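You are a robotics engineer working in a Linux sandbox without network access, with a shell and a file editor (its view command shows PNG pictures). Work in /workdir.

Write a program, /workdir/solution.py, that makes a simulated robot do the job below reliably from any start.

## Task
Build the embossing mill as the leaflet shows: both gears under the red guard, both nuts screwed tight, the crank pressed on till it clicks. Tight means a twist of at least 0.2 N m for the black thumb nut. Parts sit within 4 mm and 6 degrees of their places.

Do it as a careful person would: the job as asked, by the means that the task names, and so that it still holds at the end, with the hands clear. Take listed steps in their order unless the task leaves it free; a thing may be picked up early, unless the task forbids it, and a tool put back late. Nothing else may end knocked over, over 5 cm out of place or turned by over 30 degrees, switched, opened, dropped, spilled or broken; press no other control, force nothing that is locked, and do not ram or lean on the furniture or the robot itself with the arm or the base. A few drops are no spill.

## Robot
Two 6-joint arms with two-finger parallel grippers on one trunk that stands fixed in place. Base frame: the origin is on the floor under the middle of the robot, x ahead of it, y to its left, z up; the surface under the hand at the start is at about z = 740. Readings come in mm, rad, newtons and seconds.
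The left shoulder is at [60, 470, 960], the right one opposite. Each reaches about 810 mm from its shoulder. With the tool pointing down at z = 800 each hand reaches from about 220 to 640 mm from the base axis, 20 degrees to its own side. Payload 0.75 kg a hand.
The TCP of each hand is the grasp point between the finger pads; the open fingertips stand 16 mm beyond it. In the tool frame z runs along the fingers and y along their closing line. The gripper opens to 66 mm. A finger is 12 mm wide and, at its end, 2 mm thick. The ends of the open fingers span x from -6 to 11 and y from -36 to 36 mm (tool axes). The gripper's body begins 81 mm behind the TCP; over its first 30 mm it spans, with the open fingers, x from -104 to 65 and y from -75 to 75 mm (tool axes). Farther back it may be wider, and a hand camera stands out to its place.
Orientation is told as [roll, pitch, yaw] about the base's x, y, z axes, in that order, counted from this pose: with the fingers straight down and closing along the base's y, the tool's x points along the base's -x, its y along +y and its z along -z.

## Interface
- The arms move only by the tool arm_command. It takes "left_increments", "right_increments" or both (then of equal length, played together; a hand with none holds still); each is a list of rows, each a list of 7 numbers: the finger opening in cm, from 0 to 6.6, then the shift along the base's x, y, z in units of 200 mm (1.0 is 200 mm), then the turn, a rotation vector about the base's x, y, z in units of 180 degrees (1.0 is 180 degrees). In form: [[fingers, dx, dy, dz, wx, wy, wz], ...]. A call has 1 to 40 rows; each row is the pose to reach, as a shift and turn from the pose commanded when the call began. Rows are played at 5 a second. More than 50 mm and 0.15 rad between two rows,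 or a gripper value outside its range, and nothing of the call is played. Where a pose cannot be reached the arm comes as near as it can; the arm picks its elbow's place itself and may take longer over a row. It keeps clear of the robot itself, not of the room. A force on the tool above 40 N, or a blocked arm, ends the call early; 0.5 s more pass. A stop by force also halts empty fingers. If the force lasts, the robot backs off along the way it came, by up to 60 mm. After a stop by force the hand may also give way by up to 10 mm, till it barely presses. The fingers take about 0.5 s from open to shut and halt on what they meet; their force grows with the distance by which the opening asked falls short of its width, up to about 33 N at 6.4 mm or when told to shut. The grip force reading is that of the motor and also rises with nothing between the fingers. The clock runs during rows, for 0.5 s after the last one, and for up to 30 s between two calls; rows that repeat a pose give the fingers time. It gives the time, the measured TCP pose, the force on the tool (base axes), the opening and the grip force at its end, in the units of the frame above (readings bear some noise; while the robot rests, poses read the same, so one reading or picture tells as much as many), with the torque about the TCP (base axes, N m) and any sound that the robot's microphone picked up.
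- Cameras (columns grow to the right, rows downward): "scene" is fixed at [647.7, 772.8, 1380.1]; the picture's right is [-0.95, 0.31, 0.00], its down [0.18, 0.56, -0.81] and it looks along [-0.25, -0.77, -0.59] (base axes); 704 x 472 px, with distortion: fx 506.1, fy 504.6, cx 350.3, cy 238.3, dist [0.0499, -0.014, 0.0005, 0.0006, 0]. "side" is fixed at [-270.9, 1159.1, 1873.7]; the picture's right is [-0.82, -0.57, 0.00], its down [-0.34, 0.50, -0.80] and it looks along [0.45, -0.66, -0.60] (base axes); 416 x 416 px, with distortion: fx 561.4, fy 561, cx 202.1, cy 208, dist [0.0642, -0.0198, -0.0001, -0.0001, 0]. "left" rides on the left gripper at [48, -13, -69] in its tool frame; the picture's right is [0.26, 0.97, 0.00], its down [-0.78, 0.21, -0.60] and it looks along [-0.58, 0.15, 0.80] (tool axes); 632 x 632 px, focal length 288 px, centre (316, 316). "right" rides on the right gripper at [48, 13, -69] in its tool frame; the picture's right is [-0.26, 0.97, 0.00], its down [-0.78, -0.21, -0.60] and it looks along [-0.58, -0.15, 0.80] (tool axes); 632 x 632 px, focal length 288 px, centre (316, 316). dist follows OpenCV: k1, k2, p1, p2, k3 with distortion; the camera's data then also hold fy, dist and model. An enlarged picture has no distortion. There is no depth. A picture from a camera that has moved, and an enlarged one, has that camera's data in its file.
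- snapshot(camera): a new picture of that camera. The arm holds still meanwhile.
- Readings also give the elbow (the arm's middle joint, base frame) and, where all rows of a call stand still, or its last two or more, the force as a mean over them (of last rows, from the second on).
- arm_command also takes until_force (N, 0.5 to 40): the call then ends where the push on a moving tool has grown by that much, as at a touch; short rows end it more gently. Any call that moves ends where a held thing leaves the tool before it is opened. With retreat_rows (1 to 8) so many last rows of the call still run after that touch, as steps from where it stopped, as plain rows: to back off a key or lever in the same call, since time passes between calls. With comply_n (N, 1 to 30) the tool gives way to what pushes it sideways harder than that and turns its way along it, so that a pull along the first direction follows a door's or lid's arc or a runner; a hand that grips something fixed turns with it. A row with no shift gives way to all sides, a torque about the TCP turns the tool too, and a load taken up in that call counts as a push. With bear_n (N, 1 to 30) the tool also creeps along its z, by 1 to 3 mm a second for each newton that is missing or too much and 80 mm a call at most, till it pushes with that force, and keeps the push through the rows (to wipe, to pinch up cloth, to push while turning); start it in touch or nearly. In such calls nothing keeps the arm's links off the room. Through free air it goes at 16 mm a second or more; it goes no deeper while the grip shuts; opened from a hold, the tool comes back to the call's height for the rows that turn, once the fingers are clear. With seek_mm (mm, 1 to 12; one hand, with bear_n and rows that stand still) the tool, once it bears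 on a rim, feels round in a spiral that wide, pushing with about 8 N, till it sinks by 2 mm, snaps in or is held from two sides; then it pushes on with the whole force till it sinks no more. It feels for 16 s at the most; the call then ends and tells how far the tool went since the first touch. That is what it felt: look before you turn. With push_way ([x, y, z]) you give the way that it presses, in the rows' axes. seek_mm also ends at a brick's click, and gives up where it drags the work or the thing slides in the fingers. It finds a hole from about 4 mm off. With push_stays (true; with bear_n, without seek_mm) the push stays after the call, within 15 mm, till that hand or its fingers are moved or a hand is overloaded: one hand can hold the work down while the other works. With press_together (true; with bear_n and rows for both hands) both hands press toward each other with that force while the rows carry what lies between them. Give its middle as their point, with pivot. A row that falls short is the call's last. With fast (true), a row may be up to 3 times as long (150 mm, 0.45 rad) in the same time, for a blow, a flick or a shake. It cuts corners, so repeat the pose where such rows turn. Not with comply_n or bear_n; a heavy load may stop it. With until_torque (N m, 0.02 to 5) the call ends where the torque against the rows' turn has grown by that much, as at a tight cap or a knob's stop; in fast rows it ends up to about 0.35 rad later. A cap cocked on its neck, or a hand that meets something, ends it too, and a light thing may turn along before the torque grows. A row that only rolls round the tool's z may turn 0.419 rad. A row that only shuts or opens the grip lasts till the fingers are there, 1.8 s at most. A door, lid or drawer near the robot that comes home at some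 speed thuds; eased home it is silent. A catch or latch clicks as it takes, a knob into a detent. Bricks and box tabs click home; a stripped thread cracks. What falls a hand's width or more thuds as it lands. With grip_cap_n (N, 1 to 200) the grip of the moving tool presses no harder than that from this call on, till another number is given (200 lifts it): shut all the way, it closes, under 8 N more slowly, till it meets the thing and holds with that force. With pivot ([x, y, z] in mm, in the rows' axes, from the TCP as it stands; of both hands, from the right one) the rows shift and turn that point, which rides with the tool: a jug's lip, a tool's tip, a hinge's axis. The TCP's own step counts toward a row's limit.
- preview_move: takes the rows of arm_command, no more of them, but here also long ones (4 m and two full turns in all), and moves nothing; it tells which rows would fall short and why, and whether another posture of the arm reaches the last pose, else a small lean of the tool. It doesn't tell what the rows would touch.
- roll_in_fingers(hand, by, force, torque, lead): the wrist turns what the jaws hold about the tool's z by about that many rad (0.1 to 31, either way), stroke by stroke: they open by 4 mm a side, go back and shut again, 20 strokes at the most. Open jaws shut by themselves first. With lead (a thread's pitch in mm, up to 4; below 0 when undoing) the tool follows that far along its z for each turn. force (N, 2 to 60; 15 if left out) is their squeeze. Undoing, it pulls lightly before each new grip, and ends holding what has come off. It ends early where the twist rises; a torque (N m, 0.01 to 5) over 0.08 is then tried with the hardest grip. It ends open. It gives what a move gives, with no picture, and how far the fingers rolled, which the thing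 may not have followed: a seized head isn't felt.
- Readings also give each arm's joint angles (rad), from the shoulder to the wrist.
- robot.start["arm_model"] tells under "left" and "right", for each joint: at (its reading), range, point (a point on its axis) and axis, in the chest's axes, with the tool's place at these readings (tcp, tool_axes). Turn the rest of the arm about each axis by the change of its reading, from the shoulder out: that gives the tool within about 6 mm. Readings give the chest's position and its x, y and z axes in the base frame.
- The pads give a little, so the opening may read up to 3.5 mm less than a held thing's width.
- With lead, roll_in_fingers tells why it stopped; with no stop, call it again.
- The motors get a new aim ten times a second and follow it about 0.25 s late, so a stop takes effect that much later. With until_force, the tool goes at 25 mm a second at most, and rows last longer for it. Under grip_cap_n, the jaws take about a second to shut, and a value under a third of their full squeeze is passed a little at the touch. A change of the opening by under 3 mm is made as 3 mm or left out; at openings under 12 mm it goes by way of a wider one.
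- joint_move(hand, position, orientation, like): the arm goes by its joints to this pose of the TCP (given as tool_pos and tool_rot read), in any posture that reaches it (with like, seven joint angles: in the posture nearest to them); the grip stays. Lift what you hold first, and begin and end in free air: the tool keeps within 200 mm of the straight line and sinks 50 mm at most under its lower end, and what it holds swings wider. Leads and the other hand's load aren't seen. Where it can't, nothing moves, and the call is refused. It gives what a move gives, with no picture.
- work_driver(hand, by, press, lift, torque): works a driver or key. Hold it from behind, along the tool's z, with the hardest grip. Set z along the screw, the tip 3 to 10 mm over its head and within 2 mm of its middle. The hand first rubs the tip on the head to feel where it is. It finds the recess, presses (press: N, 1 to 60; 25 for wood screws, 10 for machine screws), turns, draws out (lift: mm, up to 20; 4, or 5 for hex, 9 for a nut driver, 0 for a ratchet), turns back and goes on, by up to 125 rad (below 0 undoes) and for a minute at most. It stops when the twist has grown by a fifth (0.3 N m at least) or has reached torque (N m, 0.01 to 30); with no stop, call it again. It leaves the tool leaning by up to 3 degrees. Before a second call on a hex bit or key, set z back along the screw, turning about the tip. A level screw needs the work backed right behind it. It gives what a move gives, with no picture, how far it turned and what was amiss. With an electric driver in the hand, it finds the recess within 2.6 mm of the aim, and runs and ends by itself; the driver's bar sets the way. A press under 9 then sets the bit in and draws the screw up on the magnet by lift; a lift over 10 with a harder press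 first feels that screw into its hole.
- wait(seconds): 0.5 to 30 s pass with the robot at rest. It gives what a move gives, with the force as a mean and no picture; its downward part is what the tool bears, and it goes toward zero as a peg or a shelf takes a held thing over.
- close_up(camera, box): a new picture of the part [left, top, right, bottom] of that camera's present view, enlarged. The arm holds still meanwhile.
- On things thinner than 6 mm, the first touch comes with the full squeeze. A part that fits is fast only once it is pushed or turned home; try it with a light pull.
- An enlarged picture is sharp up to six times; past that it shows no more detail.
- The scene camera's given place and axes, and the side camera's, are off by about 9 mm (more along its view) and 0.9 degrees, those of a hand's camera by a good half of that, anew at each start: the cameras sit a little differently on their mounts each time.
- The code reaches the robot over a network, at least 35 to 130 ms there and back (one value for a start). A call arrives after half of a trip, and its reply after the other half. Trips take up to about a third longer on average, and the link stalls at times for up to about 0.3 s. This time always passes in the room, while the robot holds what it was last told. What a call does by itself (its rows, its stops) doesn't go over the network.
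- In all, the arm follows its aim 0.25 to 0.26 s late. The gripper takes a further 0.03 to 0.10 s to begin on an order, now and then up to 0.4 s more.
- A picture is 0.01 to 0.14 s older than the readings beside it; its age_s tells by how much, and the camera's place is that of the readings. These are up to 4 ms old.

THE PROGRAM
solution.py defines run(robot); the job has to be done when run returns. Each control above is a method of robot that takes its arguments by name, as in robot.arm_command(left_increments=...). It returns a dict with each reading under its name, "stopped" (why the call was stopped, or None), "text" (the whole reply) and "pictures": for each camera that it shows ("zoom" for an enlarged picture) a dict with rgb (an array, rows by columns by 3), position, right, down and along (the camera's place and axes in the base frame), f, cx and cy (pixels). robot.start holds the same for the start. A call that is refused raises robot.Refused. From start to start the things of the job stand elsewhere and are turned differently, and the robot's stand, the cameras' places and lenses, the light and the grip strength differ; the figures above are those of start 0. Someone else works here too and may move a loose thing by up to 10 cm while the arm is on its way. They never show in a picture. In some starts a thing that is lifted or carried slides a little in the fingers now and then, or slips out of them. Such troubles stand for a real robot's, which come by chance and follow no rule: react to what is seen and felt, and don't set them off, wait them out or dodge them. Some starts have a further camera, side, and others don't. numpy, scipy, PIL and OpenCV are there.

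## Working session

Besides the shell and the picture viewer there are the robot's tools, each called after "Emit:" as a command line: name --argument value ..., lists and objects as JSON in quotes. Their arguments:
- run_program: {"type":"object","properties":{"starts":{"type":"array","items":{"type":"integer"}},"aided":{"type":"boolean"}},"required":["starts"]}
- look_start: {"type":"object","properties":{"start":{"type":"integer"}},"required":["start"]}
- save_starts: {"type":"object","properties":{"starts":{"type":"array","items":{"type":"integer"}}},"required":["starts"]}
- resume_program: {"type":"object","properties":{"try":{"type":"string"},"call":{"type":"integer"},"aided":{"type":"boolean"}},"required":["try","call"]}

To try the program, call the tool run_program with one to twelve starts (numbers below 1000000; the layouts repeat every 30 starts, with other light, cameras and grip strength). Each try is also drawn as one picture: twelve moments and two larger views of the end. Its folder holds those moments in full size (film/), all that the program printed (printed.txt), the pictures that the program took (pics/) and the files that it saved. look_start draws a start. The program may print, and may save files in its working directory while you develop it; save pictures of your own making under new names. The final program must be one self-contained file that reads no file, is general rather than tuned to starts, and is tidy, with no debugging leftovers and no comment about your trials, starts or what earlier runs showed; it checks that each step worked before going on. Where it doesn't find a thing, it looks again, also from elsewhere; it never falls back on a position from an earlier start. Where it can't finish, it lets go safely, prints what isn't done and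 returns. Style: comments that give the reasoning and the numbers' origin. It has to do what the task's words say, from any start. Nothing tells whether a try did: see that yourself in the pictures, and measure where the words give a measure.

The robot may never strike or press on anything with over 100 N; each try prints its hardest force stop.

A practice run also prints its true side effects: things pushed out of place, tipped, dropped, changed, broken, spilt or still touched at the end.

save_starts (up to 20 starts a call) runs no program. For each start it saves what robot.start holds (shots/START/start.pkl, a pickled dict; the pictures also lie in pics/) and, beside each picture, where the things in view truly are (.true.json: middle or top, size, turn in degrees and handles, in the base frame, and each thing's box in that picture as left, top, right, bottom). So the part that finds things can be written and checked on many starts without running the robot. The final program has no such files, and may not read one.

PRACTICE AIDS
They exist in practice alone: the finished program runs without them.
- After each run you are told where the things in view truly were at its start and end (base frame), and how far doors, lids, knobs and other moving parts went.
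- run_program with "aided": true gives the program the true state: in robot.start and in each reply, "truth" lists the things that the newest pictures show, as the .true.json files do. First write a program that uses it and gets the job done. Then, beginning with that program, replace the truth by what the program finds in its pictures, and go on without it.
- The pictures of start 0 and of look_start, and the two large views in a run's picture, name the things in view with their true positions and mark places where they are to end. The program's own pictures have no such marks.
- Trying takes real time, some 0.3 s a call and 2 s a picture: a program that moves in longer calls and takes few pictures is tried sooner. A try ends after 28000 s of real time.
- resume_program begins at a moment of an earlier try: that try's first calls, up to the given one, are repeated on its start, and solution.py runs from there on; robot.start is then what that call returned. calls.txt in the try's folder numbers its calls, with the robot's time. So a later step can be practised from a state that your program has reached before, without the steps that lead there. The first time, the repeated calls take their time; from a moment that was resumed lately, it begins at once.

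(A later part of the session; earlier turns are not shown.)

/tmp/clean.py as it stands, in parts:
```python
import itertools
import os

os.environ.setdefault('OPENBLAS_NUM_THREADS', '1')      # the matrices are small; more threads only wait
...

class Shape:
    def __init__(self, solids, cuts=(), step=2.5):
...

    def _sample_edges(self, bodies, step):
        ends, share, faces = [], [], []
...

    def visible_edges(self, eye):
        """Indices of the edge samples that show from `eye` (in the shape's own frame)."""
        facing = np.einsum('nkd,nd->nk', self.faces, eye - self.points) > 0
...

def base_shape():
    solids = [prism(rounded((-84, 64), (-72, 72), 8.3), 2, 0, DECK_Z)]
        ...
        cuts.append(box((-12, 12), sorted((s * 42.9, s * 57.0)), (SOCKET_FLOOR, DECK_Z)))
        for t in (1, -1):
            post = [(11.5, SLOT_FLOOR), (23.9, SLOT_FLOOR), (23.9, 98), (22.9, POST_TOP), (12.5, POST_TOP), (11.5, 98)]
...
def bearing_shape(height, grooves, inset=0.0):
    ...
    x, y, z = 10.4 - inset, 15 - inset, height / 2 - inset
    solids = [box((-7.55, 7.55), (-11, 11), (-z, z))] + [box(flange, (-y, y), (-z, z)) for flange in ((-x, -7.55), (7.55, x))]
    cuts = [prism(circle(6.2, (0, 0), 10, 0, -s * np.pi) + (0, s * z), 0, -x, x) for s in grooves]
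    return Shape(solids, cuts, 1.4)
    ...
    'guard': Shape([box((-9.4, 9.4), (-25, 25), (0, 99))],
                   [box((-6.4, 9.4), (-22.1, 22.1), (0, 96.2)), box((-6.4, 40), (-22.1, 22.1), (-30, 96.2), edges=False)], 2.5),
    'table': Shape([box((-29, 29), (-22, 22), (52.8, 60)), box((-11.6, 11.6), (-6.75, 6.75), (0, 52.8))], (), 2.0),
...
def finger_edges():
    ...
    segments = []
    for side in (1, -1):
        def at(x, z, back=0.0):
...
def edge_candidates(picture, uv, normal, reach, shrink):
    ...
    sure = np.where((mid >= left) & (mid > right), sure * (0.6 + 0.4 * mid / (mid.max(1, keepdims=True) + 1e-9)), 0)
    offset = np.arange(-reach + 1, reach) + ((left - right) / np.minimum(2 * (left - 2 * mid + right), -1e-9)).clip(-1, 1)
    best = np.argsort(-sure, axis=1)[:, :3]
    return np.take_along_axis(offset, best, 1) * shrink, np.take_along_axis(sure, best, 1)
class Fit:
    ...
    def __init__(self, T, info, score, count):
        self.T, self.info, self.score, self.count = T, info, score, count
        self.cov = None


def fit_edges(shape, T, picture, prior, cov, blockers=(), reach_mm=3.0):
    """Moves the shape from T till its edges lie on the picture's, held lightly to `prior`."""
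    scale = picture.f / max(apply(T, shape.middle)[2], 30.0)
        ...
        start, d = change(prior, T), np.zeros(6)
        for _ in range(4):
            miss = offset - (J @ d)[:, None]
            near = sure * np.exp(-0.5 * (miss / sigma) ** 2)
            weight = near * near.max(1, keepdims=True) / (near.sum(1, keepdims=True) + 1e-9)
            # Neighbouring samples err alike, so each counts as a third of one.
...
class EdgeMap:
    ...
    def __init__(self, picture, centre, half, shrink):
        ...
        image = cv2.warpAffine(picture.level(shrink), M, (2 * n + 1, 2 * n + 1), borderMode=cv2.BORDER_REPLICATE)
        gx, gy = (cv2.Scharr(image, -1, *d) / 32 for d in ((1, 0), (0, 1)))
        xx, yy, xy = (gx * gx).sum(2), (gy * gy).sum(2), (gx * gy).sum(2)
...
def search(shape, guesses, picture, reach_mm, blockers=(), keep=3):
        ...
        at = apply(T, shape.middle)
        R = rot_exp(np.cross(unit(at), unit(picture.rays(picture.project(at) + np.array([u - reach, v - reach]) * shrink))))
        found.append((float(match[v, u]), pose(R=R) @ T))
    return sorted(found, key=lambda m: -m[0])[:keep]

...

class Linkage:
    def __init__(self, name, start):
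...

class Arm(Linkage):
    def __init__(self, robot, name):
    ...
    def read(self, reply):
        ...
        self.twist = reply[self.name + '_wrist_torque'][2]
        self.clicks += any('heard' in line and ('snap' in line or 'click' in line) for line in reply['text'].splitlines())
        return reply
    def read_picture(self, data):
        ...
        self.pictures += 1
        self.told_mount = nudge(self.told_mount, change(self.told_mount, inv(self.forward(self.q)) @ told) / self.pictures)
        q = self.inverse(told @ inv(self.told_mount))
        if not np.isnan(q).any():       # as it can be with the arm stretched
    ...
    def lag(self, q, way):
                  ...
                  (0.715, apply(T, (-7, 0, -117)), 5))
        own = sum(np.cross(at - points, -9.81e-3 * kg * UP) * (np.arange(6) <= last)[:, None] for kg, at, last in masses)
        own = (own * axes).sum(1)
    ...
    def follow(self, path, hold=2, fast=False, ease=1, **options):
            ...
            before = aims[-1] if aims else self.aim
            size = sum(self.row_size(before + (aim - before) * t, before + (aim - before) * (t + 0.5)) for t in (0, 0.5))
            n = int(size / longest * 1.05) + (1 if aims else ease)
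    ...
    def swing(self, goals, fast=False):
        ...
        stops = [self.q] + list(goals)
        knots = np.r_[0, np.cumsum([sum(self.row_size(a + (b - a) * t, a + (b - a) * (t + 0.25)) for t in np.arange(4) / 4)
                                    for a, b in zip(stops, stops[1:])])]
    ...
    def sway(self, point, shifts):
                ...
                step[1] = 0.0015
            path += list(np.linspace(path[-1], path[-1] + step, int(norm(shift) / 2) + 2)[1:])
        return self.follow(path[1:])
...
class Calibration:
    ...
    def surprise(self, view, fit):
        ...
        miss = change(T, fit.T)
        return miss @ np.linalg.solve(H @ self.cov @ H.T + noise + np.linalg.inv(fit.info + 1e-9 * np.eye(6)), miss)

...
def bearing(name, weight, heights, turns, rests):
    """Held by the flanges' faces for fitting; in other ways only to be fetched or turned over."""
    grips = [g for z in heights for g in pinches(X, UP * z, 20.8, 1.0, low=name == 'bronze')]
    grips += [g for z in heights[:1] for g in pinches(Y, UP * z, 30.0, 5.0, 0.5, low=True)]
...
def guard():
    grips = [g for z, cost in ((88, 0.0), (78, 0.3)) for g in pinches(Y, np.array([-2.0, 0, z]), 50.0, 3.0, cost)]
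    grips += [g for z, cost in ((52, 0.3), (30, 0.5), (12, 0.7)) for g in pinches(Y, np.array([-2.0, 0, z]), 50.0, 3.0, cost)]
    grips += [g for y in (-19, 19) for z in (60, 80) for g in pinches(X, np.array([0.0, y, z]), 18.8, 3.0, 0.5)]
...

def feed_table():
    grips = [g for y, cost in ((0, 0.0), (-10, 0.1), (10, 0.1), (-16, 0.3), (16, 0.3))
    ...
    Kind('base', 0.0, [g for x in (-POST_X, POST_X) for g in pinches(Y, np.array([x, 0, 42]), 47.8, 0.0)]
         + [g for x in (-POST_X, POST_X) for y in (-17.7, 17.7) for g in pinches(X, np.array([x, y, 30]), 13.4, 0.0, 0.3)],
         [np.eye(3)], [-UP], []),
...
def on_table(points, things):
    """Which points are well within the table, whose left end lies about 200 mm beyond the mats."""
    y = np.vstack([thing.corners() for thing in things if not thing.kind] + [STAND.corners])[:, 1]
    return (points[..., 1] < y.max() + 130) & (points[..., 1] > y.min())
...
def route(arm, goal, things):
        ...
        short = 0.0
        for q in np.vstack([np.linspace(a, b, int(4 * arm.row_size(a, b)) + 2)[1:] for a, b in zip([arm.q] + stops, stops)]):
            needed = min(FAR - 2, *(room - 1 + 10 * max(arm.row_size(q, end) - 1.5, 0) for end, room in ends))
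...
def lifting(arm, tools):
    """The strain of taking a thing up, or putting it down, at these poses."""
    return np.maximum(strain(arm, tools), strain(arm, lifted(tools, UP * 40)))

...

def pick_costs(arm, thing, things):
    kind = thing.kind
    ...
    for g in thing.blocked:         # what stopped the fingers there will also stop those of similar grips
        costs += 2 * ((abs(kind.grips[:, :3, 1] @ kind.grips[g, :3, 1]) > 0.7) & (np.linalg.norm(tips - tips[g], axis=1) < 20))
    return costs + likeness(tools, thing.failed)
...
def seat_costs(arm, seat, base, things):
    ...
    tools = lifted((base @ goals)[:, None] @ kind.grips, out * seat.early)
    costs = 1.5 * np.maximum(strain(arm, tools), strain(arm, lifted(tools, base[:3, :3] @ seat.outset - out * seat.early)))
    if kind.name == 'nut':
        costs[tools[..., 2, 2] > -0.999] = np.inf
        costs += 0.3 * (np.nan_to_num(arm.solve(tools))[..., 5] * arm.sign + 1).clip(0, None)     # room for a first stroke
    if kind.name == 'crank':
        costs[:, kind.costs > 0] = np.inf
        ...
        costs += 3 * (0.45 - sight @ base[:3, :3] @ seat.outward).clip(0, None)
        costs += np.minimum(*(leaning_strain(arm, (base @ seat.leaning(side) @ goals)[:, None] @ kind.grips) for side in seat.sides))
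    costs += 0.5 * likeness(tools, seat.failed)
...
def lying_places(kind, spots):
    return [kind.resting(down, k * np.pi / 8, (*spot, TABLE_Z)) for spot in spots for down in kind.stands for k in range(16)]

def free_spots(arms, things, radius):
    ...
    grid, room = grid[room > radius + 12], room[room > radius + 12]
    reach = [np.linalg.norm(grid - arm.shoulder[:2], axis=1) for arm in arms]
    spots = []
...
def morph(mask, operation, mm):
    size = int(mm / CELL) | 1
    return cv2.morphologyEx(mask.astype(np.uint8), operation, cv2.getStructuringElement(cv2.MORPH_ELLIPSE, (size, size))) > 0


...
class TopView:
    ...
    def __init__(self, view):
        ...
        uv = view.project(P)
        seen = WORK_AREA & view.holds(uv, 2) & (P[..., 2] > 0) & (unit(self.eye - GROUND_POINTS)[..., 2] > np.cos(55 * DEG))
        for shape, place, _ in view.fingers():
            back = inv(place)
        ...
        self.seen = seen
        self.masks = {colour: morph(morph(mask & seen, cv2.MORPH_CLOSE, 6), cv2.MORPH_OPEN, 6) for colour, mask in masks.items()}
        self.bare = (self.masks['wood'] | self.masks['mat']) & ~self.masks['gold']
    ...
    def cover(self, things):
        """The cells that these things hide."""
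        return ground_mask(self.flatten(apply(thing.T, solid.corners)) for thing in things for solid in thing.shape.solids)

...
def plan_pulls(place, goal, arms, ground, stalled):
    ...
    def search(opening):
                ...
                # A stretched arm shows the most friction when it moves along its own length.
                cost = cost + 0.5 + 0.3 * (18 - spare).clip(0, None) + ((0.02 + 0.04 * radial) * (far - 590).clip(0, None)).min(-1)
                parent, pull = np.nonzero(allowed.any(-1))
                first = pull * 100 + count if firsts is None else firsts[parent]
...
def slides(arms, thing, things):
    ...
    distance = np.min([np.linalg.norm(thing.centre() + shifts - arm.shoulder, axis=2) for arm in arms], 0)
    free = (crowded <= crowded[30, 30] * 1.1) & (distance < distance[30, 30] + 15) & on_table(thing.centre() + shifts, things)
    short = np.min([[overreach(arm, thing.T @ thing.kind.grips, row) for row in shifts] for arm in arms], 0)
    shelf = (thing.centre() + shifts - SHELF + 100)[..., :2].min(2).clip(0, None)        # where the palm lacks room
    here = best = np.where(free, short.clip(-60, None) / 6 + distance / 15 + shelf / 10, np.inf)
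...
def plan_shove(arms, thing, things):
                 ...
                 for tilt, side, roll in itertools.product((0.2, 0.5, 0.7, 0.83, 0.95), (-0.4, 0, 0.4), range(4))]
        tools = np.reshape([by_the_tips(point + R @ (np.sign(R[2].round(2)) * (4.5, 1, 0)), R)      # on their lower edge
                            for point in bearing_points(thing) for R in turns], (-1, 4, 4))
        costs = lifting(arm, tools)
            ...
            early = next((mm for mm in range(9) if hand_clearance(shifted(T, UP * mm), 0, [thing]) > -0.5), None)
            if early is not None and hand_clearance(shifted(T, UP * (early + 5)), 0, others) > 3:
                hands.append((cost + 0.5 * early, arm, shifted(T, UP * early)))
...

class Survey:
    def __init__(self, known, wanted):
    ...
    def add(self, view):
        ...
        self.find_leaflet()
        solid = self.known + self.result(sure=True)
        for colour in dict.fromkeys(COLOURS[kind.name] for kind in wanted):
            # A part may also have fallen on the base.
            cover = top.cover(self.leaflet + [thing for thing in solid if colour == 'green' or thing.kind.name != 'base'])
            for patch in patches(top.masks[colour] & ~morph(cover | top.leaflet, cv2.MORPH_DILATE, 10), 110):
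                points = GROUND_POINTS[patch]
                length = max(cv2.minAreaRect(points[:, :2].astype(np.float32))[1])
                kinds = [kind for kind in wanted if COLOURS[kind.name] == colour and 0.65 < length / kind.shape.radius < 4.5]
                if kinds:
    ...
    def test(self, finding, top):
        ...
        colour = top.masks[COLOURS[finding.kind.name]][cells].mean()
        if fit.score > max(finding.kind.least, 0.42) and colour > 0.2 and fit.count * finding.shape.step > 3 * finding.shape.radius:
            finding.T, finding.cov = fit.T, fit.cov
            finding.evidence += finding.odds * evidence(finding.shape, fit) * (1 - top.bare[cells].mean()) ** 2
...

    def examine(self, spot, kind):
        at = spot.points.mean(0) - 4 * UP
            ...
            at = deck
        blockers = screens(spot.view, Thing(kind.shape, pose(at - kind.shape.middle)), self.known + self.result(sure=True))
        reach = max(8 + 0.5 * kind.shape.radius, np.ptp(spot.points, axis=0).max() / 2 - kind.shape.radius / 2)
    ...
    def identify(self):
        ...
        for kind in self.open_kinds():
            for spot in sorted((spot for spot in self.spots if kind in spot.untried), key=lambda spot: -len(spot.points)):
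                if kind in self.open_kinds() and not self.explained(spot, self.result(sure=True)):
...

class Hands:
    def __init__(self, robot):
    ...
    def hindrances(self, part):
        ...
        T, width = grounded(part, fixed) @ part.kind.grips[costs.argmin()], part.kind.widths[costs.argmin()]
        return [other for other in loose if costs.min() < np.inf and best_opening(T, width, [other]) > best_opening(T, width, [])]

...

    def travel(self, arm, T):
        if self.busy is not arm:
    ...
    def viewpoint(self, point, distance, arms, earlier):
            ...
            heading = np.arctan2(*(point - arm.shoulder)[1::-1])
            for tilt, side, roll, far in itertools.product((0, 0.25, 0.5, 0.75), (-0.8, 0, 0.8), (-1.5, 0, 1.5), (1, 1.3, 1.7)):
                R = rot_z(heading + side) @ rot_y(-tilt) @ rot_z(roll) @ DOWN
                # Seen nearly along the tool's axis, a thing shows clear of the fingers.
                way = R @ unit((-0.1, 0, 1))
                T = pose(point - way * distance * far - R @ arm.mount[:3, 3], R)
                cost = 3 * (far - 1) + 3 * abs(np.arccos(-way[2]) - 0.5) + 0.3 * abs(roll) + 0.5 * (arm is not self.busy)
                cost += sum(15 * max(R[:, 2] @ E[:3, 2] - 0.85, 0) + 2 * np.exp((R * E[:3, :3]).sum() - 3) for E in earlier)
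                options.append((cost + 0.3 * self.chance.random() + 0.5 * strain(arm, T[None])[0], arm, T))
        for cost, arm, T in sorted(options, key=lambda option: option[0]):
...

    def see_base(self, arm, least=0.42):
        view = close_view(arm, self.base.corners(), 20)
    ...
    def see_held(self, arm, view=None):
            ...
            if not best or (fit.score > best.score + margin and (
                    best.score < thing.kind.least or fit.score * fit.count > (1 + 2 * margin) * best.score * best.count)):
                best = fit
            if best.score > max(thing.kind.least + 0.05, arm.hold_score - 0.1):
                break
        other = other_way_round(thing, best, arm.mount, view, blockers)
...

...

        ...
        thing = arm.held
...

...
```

```bash
cd /workdir && rm -rf /tmp/src_before && cp -r src /tmp/src_before && cat > /tmp/wrap.py <<'EOF'
import sys,ast,glob,os
sys.path.insert(0,'/workdir/dev'); from ed import sub
def brk(f,head,tail):
    """break the line between head and tail, aligned to the innermost open bracket"""
    p='/workdir/src/'+f; s=open(p).read(); key=head+' '+tail; assert s.count(key)==1,(f,key,s.count(key))
    i=s.index(key)+len(head); st=[]; ls=s.rfind('\n\n',0,i); 
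    ls=s.rfind('\n',0,i)+1
    # scan from a few lines back for brackets
    k=ls
    while True:
        st=[]; ok=True; q=None
        for j in range(k,i):
            c=s[j]
            if q: q=None if c==q else q
            elif c in '\'"': q=c
            elif c in '([{': st.append(j-(s.rfind('\n',0,j)+1))
            elif c in ')]}':
                if st: st.pop()
                else: ok=False
        if st and ok: break
        k=s.rfind('\n',0,k-1)+1; assert ls-k<400,(f,key)
    open(p,'w').write(s[:i]+'\n'+' '*(st[-1]+1)+s[i+1:])
B=[('c_models.py',"(0, 96.2)),","box((-6.4, 40)"),
('e_arm.py',"'click' in line)","for line"),
('e_arm.py',"<= last)[:, None]","for kg"),
('e_arm.py',"(t + 0.5))","for t in"),
('e_arm.py',"(t + 0.25))","for t in"),
('g_kinds.py',"(12, 0.7))","for g in"),
('g_kinds.py',"(-17.7, 17.7)","for g in"),
('h_room.py',"< 0.5],","key=lambda"),
('h_room.py',"+ 2)[1:]","for a, b in zip([arm.q]"),
('i_planning.py',"> 0.7)","& (np.linalg"),
('i_planning.py',"np.maximum(strain(arm, tools),","strain(arm, lifted(tools, base"),
('i_planning.py',"@ kind.grips)","for side in"),
('i_planning.py',"(*spot, TABLE_Z))","for spot in"),
('j_topview.py',"cv2.MORPH_OPEN, 6)","for colour"),
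('j_topview.py',"solid.corners))","for thing"),
('k_shoving.py',"others) > 3","for d in"),
('k_survey.py',"for kind in wanted","if COLOURS[kind.name] == colour"),
('k_survey.py',"kind.shape.middle)),","self.known +"),
('k_survey.py',"in spot.untried),","key=lambda"),
('l_hands.py',"for other in loose","if costs.min()"),
('l_hands.py',".sum() - 3)","for E in"),
('l_hands.py',"np.argsort(costs)","if costs[k]"),
('l_hands.py',"(85, 70, 50))","if np.isfinite"),
('o_job.py',"(480, 220, 1100, 0.5, 1.6),","(480, 380"),
('o_job.py',"None), 5)","for arm in"),
('o_job.py',"spread(1.5, 0.5))","for found in"),
('o_job.py',"self.neighbours(place, 5)","if part.kind"),
('o_job.py',"self.fixed_things())[0].min())","for arm in self.arms):"),
]
for b in B: brk(*b)
S=[('c_models.py',"""(-z, z))] + [box(flange, (-y, y), (-z, z)) for flange in ((-x, -7.55), (7.55, x))]""","""(-z, z))]
    solids += [box(flange, (-y, y), (-z, z)) for flange in ((-x, -7.55), (7.55, x))]"""),
('d_vision.py',"""    offset = np.arange(-reach + 1, reach) + ((left - right) / np.minimum(2 * (left - 2 * mid + right), -1e-9)).clip(-1, 1)
""","""    crest = ((left - right) / np.minimum(2 * (left - 2 * mid + right), -1e-9)).clip(-1, 1)      # of a parabola
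    offset = np.arange(-reach + 1, reach) + crest
"""),
('d_vision.py',"""        R = rot_exp(np.cross(unit(at), unit(picture.rays(picture.project(at) + np.array([u - reach, v - reach]) * shrink))))
""","""        ray = picture.rays(picture.project(at) + np.array([u - reach, v - reach]) * shrink)
        R = rot_exp(np.cross(unit(at), unit(ray)))
"""),
('e_arm.py',"""        self.told_mount = nudge(self.told_mount, change(self.told_mount, inv(self.forward(self.q)) @ told) / self.pictures)
""","""        miss = change(self.told_mount, inv(self.forward(self.q)) @ told)
        self.told_mount = nudge(self.told_mount, miss / self.pictures)
"""),
('f_calibration.py',"""        for _ in range(4):
            T, H, noise = self.expect(view)
            gain = self.cov @ H.T @ np.linalg.inv(H @ self.cov @ H.T + noise + np.linalg.inv(fit.info + 1e-9 * np.eye(6)))
""","""        for _ in range(4):
            T, H, noise = self.expect(view)
            gain = self.cov @ H.T @ np.linalg.inv(H @ self.cov @ H.T + noise + fit.scatter())
"""),
('f_calibration.py',"noise + np.linalg.inv(fit.info + 1e-9 * np.eye(6)), miss)","noise + fit.scatter(), miss)"),
('d_vision.py',"""        self.cov = None
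""","""        self.cov = None

    def scatter(self):
        return np.linalg.inv(self.info + 1e-9 * np.eye(6))
"""),
('i_planning.py',"""        costs += 0.3 * (np.nan_to_num(arm.solve(tools))[..., 5] * arm.sign + 1).clip(0, None)     # room for a first stroke
""","""        # The wrist should have room for a first stroke.
        costs += 0.3 * (np.nan_to_num(arm.solve(tools))[..., 5] * arm.sign + 1).clip(0, None)
"""),
('j_topview.py',"""    return cv2.morphologyEx(mask.astype(np.uint8), operation, cv2.getStructuringElement(cv2.MORPH_ELLIPSE, (size, size))) > 0
""","""    disc = cv2.getStructuringElement(cv2.MORPH_ELLIPSE, (size, size))
    return cv2.morphologyEx(mask.astype(np.uint8), operation, disc) > 0
"""),
('j_topview.py',"""        seen = WORK_AREA & view.holds(uv, 2) & (P[..., 2] > 0) & (unit(self.eye - GROUND_POINTS)[..., 2] > np.cos(55 * DEG))
""","""        steep = unit(self.eye - GROUND_POINTS)[..., 2] > np.cos(55 * DEG)
        seen = WORK_AREA & view.holds(uv, 2) & (P[..., 2] > 0) & steep
"""),
('k_dragging.py',"""                cost = cost + 0.5 + 0.3 * (18 - spare).clip(0, None) + ((0.02 + 0.04 * radial) * (far - 590).clip(0, None)).min(-1)
""","""                stretch = ((0.02 + 0.04 * radial) * (far - 590).clip(0, None)).min(-1)
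                cost = cost + 0.5 + 0.3 * (18 - spare).clip(0, None) + stretch
"""),
('k_shoving.py',"""(distance < distance[30, 30] + 15) & on_table(thing.centre() + shifts, things)
""","""(distance < distance[30, 30] + 15)
    free &= on_table(thing.centre() + shifts, things)
"""),
('k_shoving.py',"""        tools = np.reshape([by_the_tips(point + R @ (np.sign(R[2].round(2)) * (4.5, 1, 0)), R)      # on their lower edge
""","""        # Leaning, the fingertips bear with their lower edge.
        tools = np.reshape([by_the_tips(point + R @ (np.sign(R[2].round(2)) * (4.5, 1, 0)), R)
"""),
('k_survey.py',"""            cover = top.cover(self.leaflet + [thing for thing in solid if colour == 'green' or thing.kind.name != 'base'])
""","""            hiding = [thing for thing in solid if colour == 'green' or thing.kind.name != 'base']
            cover = top.cover(self.leaflet + hiding)
"""),
('k_survey.py',"""        if fit.score > max(finding.kind.least, 0.42) and colour > 0.2 and fit.count * finding.shape.step > 3 * finding.shape.radius:
""","""        enough_edge = fit.count * finding.shape.step > 3 * finding.shape.radius
        if fit.score > max(finding.kind.least, 0.42) and colour > 0.2 and enough_edge:
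"""),
('l_hands.py',"""            for tilt, side, roll, far in itertools.product((0, 0.25, 0.5, 0.75), (-0.8, 0, 0.8), (-1.5, 0, 1.5), (1, 1.3, 1.7)):
""","""            for tilt, side, roll, far in itertools.product((0, 0.25, 0.5, 0.75), (-0.8, 0, 0.8), (-1.5, 0, 1.5),
                                                           (1, 1.3, 1.7)):
"""),
('l_hands.py',"""                cost = 3 * (far - 1) + 3 * abs(np.arccos(-way[2]) - 0.5) + 0.3 * abs(roll) + 0.5 * (arm is not self.busy)
""","""                cost = 3 * (far - 1) + 3 * abs(np.arccos(-way[2]) - 0.5) + 0.3 * abs(roll)
                cost += 0.5 * (arm is not self.busy)
"""),
('l_hands.py',"""(
                    best.score < thing.kind.least or fit.score * fit.count > (1 + 2 * margin) * best.score * best.count)):
""","""(
                    best.score < thing.kind.least
                    or fit.score * fit.count > (1 + 2 * margin) * best.score * best.count)):
"""),
('l_hands.py',"""            thing.T, thing.cov = shifted(thing.T, (now - apply(thing.T, spot)) * (1, 1, 0)), spread((3, 3, 2), (3, 3, 6))
""","""            thing.T = shifted(thing.T, (now - apply(thing.T, spot)) * (1, 1, 0))
            thing.cov = spread((3, 3, 2), (3, 3, 6))
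"""),
('l_hands.py',"""            behind = (now - apply(thing.T, spot))[:2] @ way[:2] > 9 or (fit.count > 25 and fit.score < thing.kind.least - 0.1)
""","""            gone = fit.count > 25 and fit.score < thing.kind.least - 0.1
            behind = gone or (now - apply(thing.T, spot))[:2] @ way[:2] > 9
"""),
('o_job.py',"""                self.travel(arm, pose((x, y, z), rot_z(heading) @ rot_y(-lean) @ rot_z(-arm.sign * turn - heading) @ DOWN))
""","""                R = rot_z(heading) @ rot_y(-lean) @ rot_z(-arm.sign * turn - heading) @ DOWN
                self.travel(arm, pose((x, y, z), R))
"""),
('o_job.py',"""        series = plan_pulls(self.calibration.place, self.workplace, self.arms, Ground(self.others(self.base)), self.stalled)
""","""        ground = Ground(self.others(self.base))
        series = plan_pulls(self.calibration.place, self.workplace, self.arms, ground, self.stalled)
"""),
('o_job.py',"""            shove, unhindered = plan_shove(self.arms, part, self.things), plan_shove(self.arms, part, self.fixed_things())
""","""            shove = plan_shove(self.arms, part, self.things)
            unhindered = plan_shove(self.arms, part, self.fixed_things())
"""),
]
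for f,a,b in S: sub('src/'+f,a,b)
EOF
python3 /tmp/wrap.py && python3 dev/final.py /tmp/clean.py && awk 'length($0)>120{print NR": "$0}' /tmp/clean.py; diff -r /tmp/src_before src | grep '^>' | head -80
```

```text
>     solids = [box((-7.55, 7.55), (-11, 11), (-z, z))]
>     solids += [box(flange, (-y, y), (-z, z)) for flange in ((-x, -7.55), (7.55, x))]
>                    [box((-6.4, 9.4), (-22.1, 22.1), (0, 96.2)),
>                     box((-6.4, 40), (-22.1, 22.1), (-30, 96.2), edges=False)], 2.5),
>     crest = ((left - right) / np.minimum(2 * (left - 2 * mid + right), -1e-9)).clip(-1, 1)      # of a parabola
>     offset = np.arange(-reach + 1, reach) + crest
>     def scatter(self):
>         return np.linalg.inv(self.info + 1e-9 * np.eye(6))
> 
>         ray = picture.rays(picture.project(at) + np.array([u - reach, v - reach]) * shrink)
>         R = rot_exp(np.cross(unit(at), unit(ray)))
>         self.clicks += any('heard' in line and ('snap' in line or 'click' in line)
>                            for line in reply['text'].splitlines())
>         miss = change(self.told_mount, inv(self.forward(self.q)) @ told)
>         self.told_mount = nudge(self.told_mount, miss / self.pictures)
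>         own = sum(np.cross(at - points, -9.81e-3 * kg * UP) * (np.arange(6) <= last)[:, None]
>                   for kg, at, last in masses)
>             size = sum(self.row_size(before + (aim - before) * t, before + (aim - before) * (t + 0.5))
>                        for t in (0, 0.5))
>         knots = np.r_[0, np.cumsum([sum(self.row_size(a + (b - a) * t, a + (b - a) * (t + 0.25))
>                                         for t in np.arange(4) / 4)
>         return miss @ np.linalg.solve(H @ self.cov @ H.T + noise + fit.scatter(), miss)
>             gain = self.cov @ H.T @ np.linalg.inv(H @ self.cov @ H.T + noise + fit.scatter())
>     grips += [g for z, cost in ((52, 0.3), (30, 0.5), (12, 0.7))
>               for g in pinches(Y, np.array([-2.0, 0, z]), 50.0, 3.0, cost)]
>          + [g for x in (-POST_X, POST_X) for y in (-17.7, 17.7)
>             for g in pinches(X, np.array([x, y, 30]), 13.4, 0.0, 0.3)],
>     return max([q] + [step for step in steps if abs(step - q).max() < 0.5],
>                key=lambda step: arm_clearance(arm, step, things))
>         for q in np.vstack([np.linspace(a, b, int(4 * arm.row_size(a, b)) + 2)[1:]
>                             for a, b in zip([arm.q] + stops, stops)]):
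>         costs += 2 * ((abs(kind.grips[:, :3, 1] @ kind.grips[g, :3, 1]) > 0.7)
>                       & (np.linalg.norm(tips - tips[g], axis=1) < 20))
>     costs = 1.5 * np.maximum(strain(arm, tools),
>                              strain(arm, lifted(tools, base[:3, :3] @ seat.outset - out * seat.early)))
>         # The wrist should have room for a first stroke.
>         costs += 0.3 * (np.nan_to_num(arm.solve(tools))[..., 5] * arm.sign + 1).clip(0, None)
>         costs += np.minimum(*(leaning_strain(arm, (base @ seat.leaning(side) @ goals)[:, None] @ kind.grips)
>                               for side in seat.sides))
>     return [kind.resting(down, k * np.pi / 8, (*spot, TABLE_Z))
>             for spot in spots for down in kind.stands for k in range(16)]
>     disc = cv2.getStructuringElement(cv2.MORPH_ELLIPSE, (size, size))
>     return cv2.morphologyEx(mask.astype(np.uint8), operation, disc) > 0
>         steep = unit(self.eye - GROUND_POINTS)[..., 2] > np.cos(55 * DEG)
>         seen = WORK_AREA & view.holds(uv, 2) & (P[..., 2] > 0) & steep
>         self.masks = {colour: morph(morph(mask & seen, cv2.MORPH_CLOSE, 6), cv2.MORPH_OPEN, 6)
>                       for colour, mask in masks.items()}
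>         return ground_mask(self.flatten(apply(thing.T, solid.corners))
>                            for thing in things for solid in thing.shape.solids)
>                 stretch = ((0.02 + 0.04 * radial) * (far - 590).clip(0, None)).min(-1)
>                 cost = cost + 0.5 + 0.3 * (18 - spare).clip(0, None) + stretch
>     free = (crowded <= crowded[30, 30] * 1.1) & (distance < distance[30, 30] + 15)
>     free &= on_table(thing.centre() + shifts, things)
>         # Leaning, the fingertips bear with their lower edge.
>         tools = np.reshape([by_the_tips(point + R @ (np.sign(R[2].round(2)) * (4.5, 1, 0)), R)
>                     and all(hand_clearance(shifted(T, d + UP * 4), 0, others) > 3
>                             for d in (UP * 40, move / 3, move * 2 / 3, move))):
>             hiding = [thing for thing in solid if colour == 'green' or thing.kind.name != 'base']
>             cover = top.cover(self.leaflet + hiding)
>                 kinds = [kind for kind in wanted
>                          if COLOURS[kind.name] == colour and 0.65 < length / kind.shape.radius < 4.5]
>         enough_edge = fit.count * finding.shape.step > 3 * finding.shape.radius
>         if fit.score > max(finding.kind.least, 0.42) and colour > 0.2 and enough_edge:
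>         blockers = screens(spot.view, Thing(kind.shape, pose(at - kind.shape.middle)),
>                            self.known + self.result(sure=True))
>             for spot in sorted((spot for spot in self.spots if kind in spot.untried),
>                                key=lambda spot: -len(spot.points)):
>         return [other for other in loose
>                 if costs.min() < np.inf and best_opening(T, width, [other]) > best_opening(T, width, [])]
>             for tilt, side, roll, far in itertools.product((0, 0.25, 0.5, 0.75), (-0.8, 0, 0.8), (-1.5, 0, 1.5),
>                                                            (1, 1.3, 1.7)):
>                 cost = 3 * (far - 1) + 3 * abs(np.arccos(-way[2]) - 0.5) + 0.3 * abs(roll)
>                 cost += 0.5 * (arm is not self.busy)
>                 cost += sum(15 * max(R[:, 2] @ E[:3, 2] - 0.85, 0) + 2 * np.exp((R * E[:3, :3]).sum() - 3)
>                             for E in earlier)
>                     best.score < thing.kind.least
>                     or fit.score * fit.count > (1 + 2 * margin) * best.score * best.count)):
>         fitting = (places[k] for k in np.argsort(costs)
>                    if costs[k] < np.inf and hand_clearance(tools[k], arm.gap + 10, others) > 0)
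>             thing.T = shifted(thing.T, (now - apply(thing.T, spot)) * (1, 1, 0))
```

```bash
cd /workdir && python3 - <<'EOF'
import sys; sys.path.insert(0,'/workdir/dev'); from ed import sub,between
sub('src/a_geometry.py','import itertools\nimport os\n','''"""Builds the embossing mill.

The arms' readings are off by up to 20 mm and 6 degrees, and the parts fit within a millimetre.
So every move that matters is steered by fitting the parts' known shapes to enlarged pictures
from the hand cameras:

1. Pictures of the base calibrate both arms, and a round of the table finds every part.
2. The base is slid to a place that both hands reach from above.
3. The parts go in one by one in the leaflet's order, and each is looked at again in its seat.
   Each nut is tightened by its measured twist, and the crank is pressed on till it is heard.

A step that fails raises a Setback. The hand is then freed, whatever is lost is looked for, and
the step is planned anew.
"""

import itertools
import os
''')
def doc(f,head,text):
    p='/workdir/src/'+f; s=open(p).read(); assert s.count(head+'\n')==1,(f,head,s.count(head+'\n'))
    ind=' '*(len(head)-len(head.lstrip())+4)
    open(p,'w').write(s.replace(head+'\n',head+'\n'+ind+'"""'+text+'"""\n'+('\n' if head.startswith('class') else '')))
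doc('b_shapes.py','class Shape:','Solids less cuts, with samples about `step` mm apart on the edges.')
doc('b_shapes.py','    def _sample_edges(self, bodies, step):','Points on the edges, each with its direction, its two faces and the way into free air.')
doc('c_models.py','def base_shape():','A deck with three sockets, and two slotted posts that each end in a pin and a stud.')
doc('e_arm.py','class Linkage:',"An arm's kinematics, as its readings have them.")
doc('e_arm.py','class Arm(Linkage):','`q` holds the joint readings, `aim` the joint command, and `mount` the camera\'s pose on the tool.')
doc('g_kinds.py','def feed_table():','Held across its top or by its stem; by the rim of its top only to be stood up.')
doc('i_planning.py','def pick_costs(arm, thing, things):','For each grip the cost of taking a thing up from where it lies.')
doc('k_survey.py','class Survey:','The pictures of one search, and the parts that have been found in them.')
doc('k_survey.py','    def examine(self, spot, kind):','Searches one spot for one kind of part, lying on the table, a mat or the base.')
doc('l_hands.py','class Hands:','Both arms, and the things that they know of. One arm works at a time.')
doc('l_hands.py','    def travel(self, arm, T):','Parks the other arm, and takes this one to a pose by a way that keeps clear.')
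doc('l_hands.py','    def see_base(self, arm, least=0.42):',"Updates the calibration and the mill's place by one picture. False if it doesn't fit.")
doc('l_hands.py','    def pick(self, arm, thing, g):','Looks twice on the way in, since the thing may have been moved, and once more in the fingers.')
doc('l_hands.py','    def put_down(self, arm, place):','Aims 1.5 mm into the table, so that the part stands before it is let go.')
doc('l_hands.py','    def shove(self, thing, shove):','Bears on a part with the shut tips, and slides it for as long as it follows.')
doc('m_fitting.py','    def insert(self):','Takes the part as far in as it goes while it is held.')
doc('n_fastening.py','    def regrip(self, roll, newtons):','Lets go, turns the wrist back, sees how far down the nut is, and grips it again.')
doc('o_job.py','class Job(Hands):',"The leaflet's steps, and what is done when one of them fails.")
doc('o_job.py','    def find_base(self):','Looks for the base where it was, and then all over the table.')
doc('o_job.py','    def take_stock(self):','Frees the hand if need be, and finds whatever has been lost.')
doc('o_job.py','    def fit(self, arm, seat, goal):','Puts the held part in its seat and lets go; a nut is screwed down first.')
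sub('src/o_job.py',"""        self.setbacks = (Setback, robot.Refused, ValueError)       # the last: a fit or path with no solution
""","""        # A fit or a path that has no solution ends in one of the last three.
        self.setbacks = (Setback, robot.Refused, ValueError, IndexError, cv2.error)
""")
sub('src/o_job.py',"""    except job.setbacks as setback:
        undone = ', '.join(seat.kind.name for seat in job.seats if not seat.done)
        print(f'Stopped, because {setback}. Not done: {undone}.')
""","""    except job.setbacks as setback:
        job.shaken += 1
        undone = ', '.join(seat.kind.name for seat in job.seats if not seat.done)
        print(f'Stopped, because {setback}. Not done: {undone or "the last look"}.')
""")
sub('src/b_shapes.py',"""    def visible_edges(self, eye):
        return np.arange""","""    def visible_edges(self, _):
        return np.arange""")
EOF
python3 dev/final.py /tmp/clean.py && awk 'length($0)>120{print NR": "$0}' /tmp/clean.py; python3 dev/build.py dev/x_full.py && python3 dev/lint.py; cat dev/off.py; grep -n "guard" runs/042_start258/log.txt | head -30
```

```text
undefined set()
unknown attrs {'append'}
unused {'SURVEYS'} {'persistent_id', 'persistent_load'}
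# offline access to a run: checkpoints and views
exec(open('/workdir/dev/lib.py').read())
def note(*a,**k): pass
class Refused(Exception): pass
class FakeRobot:
    Refused=RuntimeError
def load_ck(run,call):
    robot=FakeRobot(); robot.start=pickle.load(open(f'{run}/start.pkl','rb'))
    class L(pickle.Unpickler):
        def persistent_load(s,p): return robot if p=='robot' else {'kind':KINDS,'shape':SHAPES,'class':globals()}[p.split()[0]][p.split()[1]]
    return L(open(f'{run}/ck_{call}.pkl','rb')).load()
def cks(run): return [(int(l.split()[0]),l.split()[2]) for l in open(f'{run}/log.txt') if 'CHECKPOINT' in l]
_V={}
def views(run):
    if run not in _V:
        V=[json.loads(l) for l in open(f'{run}/views.txt')]
        files=sorted(glob.glob(f'{run}/pics/*.json'),key=lambda f:int(os.path.basename(f).split('_')[0]))
        files=[f for f in files if not os.path.basename(f).startswith('000')]; V=V[len(V)-len(files):]; out={}
        for v,f in zip(V,files): v['file']=f[:-5]+'.png'; out[v['c']]=v
        _V[run]=out
    return _V[run]
def load_view(run,job,call):
    v=views(run)[call]; arm=job.arms[v['arm']=='right']; w=View.__new__(View)
    Picture.__init__(w,cv2.imread(v['file'])[:,:,::-1].copy(),v['f'],v['centre'][0]+.5,v['centre'][1]+.5)
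    arm.errors=np.array(v['errors']); arm.mount=np.array(v['mount']); w.arm,w.gap,w.q=arm,v['gap'],np.array(v['q']); arm.q=w.q; arm.gap=w.gap
    return w
16:29 SURVEY 11 0 ['guard', 'plate', 'brass', 'steel', 'table', 'crank', 'white', 'spacer', 'nut', 'bronze'] cpu 8
18:37 SURVEY 23 22 ['guard', 'plate', 'steel', 'table', 'white', 'spacer', 'nut', 'bronze'] cpu 43
20:45 SURVEY 40 29 ['guard', 'steel', 'table', 'white', 'spacer', 'nut', 'bronze'] cpu 90
22:51 SURVEY 49 29 ['guard', 'table', 'white', 'spacer', 'nut', 'bronze'] cpu 101
24:62 SURVEY 60 40 ['guard', 'table', 'white', 'spacer', 'nut', 'bronze'] cpu 125
32:      guard [628.6 173.8 795.7] up [ 0.0  0.0 10.0] [73.1 85.1] 
544:592 PLAN guard 3.96 left False [628.6 173.8 795.7] [300.0 250.0 740.0] 
546:594   flip guard 0.95 151 0.58 223 0.53 
547:594 see guard 0.95 151 [-5.1  0.1  0.8] [0.5 0.8 0.2] [623.5 174.0 747.0] #232
548:596   flip guard 0.87 104 0.5 241 0.8 
549:596 see guard 0.87 104 [-0.7  1.6 -0.2] [0.9 0.6 0.1] [622.8 175.7 746.7] #233
553:600   flip guard 0.82 149 0.48 274 0.8 
556:603   flip guard 0.85 170 0.52 287 0.8 
557:608   flip guard 0.88 85 0.59 253 0.52 
558:608 see guard 0.88 85 [-1.4 -4.0 -0.6] [-0.2 -0.6  0.1] [299.3 246.0 739.5] #236
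559:608 PLAN guard 0.37 left True [298.6 246.2 789.0] [-66.3   0.0   4.8] 
561:610   flip guard 0.86 158 0.62 191 0.8 
562:610 see guard 0.86 158 [-1.9 -1.3 -0.3] [ 0.3  1.0 -0.0] [297.4 244.8 739.2] #237
563:612   flip guard 0.86 156 0.65 182 0.8 
564:612 see guard 0.86 156 [0.1 0.1 0.3] [-0.0  0.0  0.0] [297.5 244.9 739.5] #238
568:616   flip guard 0.82 135 0.6 159 0.8 
571:618   flip guard 0.73 134 0.54 159 0.8 
576:621   flip guard 0.77 138 0.58 160 0.8 
581:623   flip guard 0.77 138 0.59 158 0.8 
586:625   flip guard 0.79 139 0.62 157 0.8 
591:627   flip guard 0.77 137 0.62 153 0.8 
596:629   flip guard 0.74 141 0.63 155 0.8 
601:631   flip guard 0.75 137 0.65 145 0.8 
606:633   flip guard 0.75 135 0.76 141 0.74 
611:635   flip guard 0.79 111 0.8 129 0.58 
```

```bash
cd /workdir && cp -r src src_043 && rm -rf runs/03*/pics runs/041*/pics
```

```text
(no output)
```

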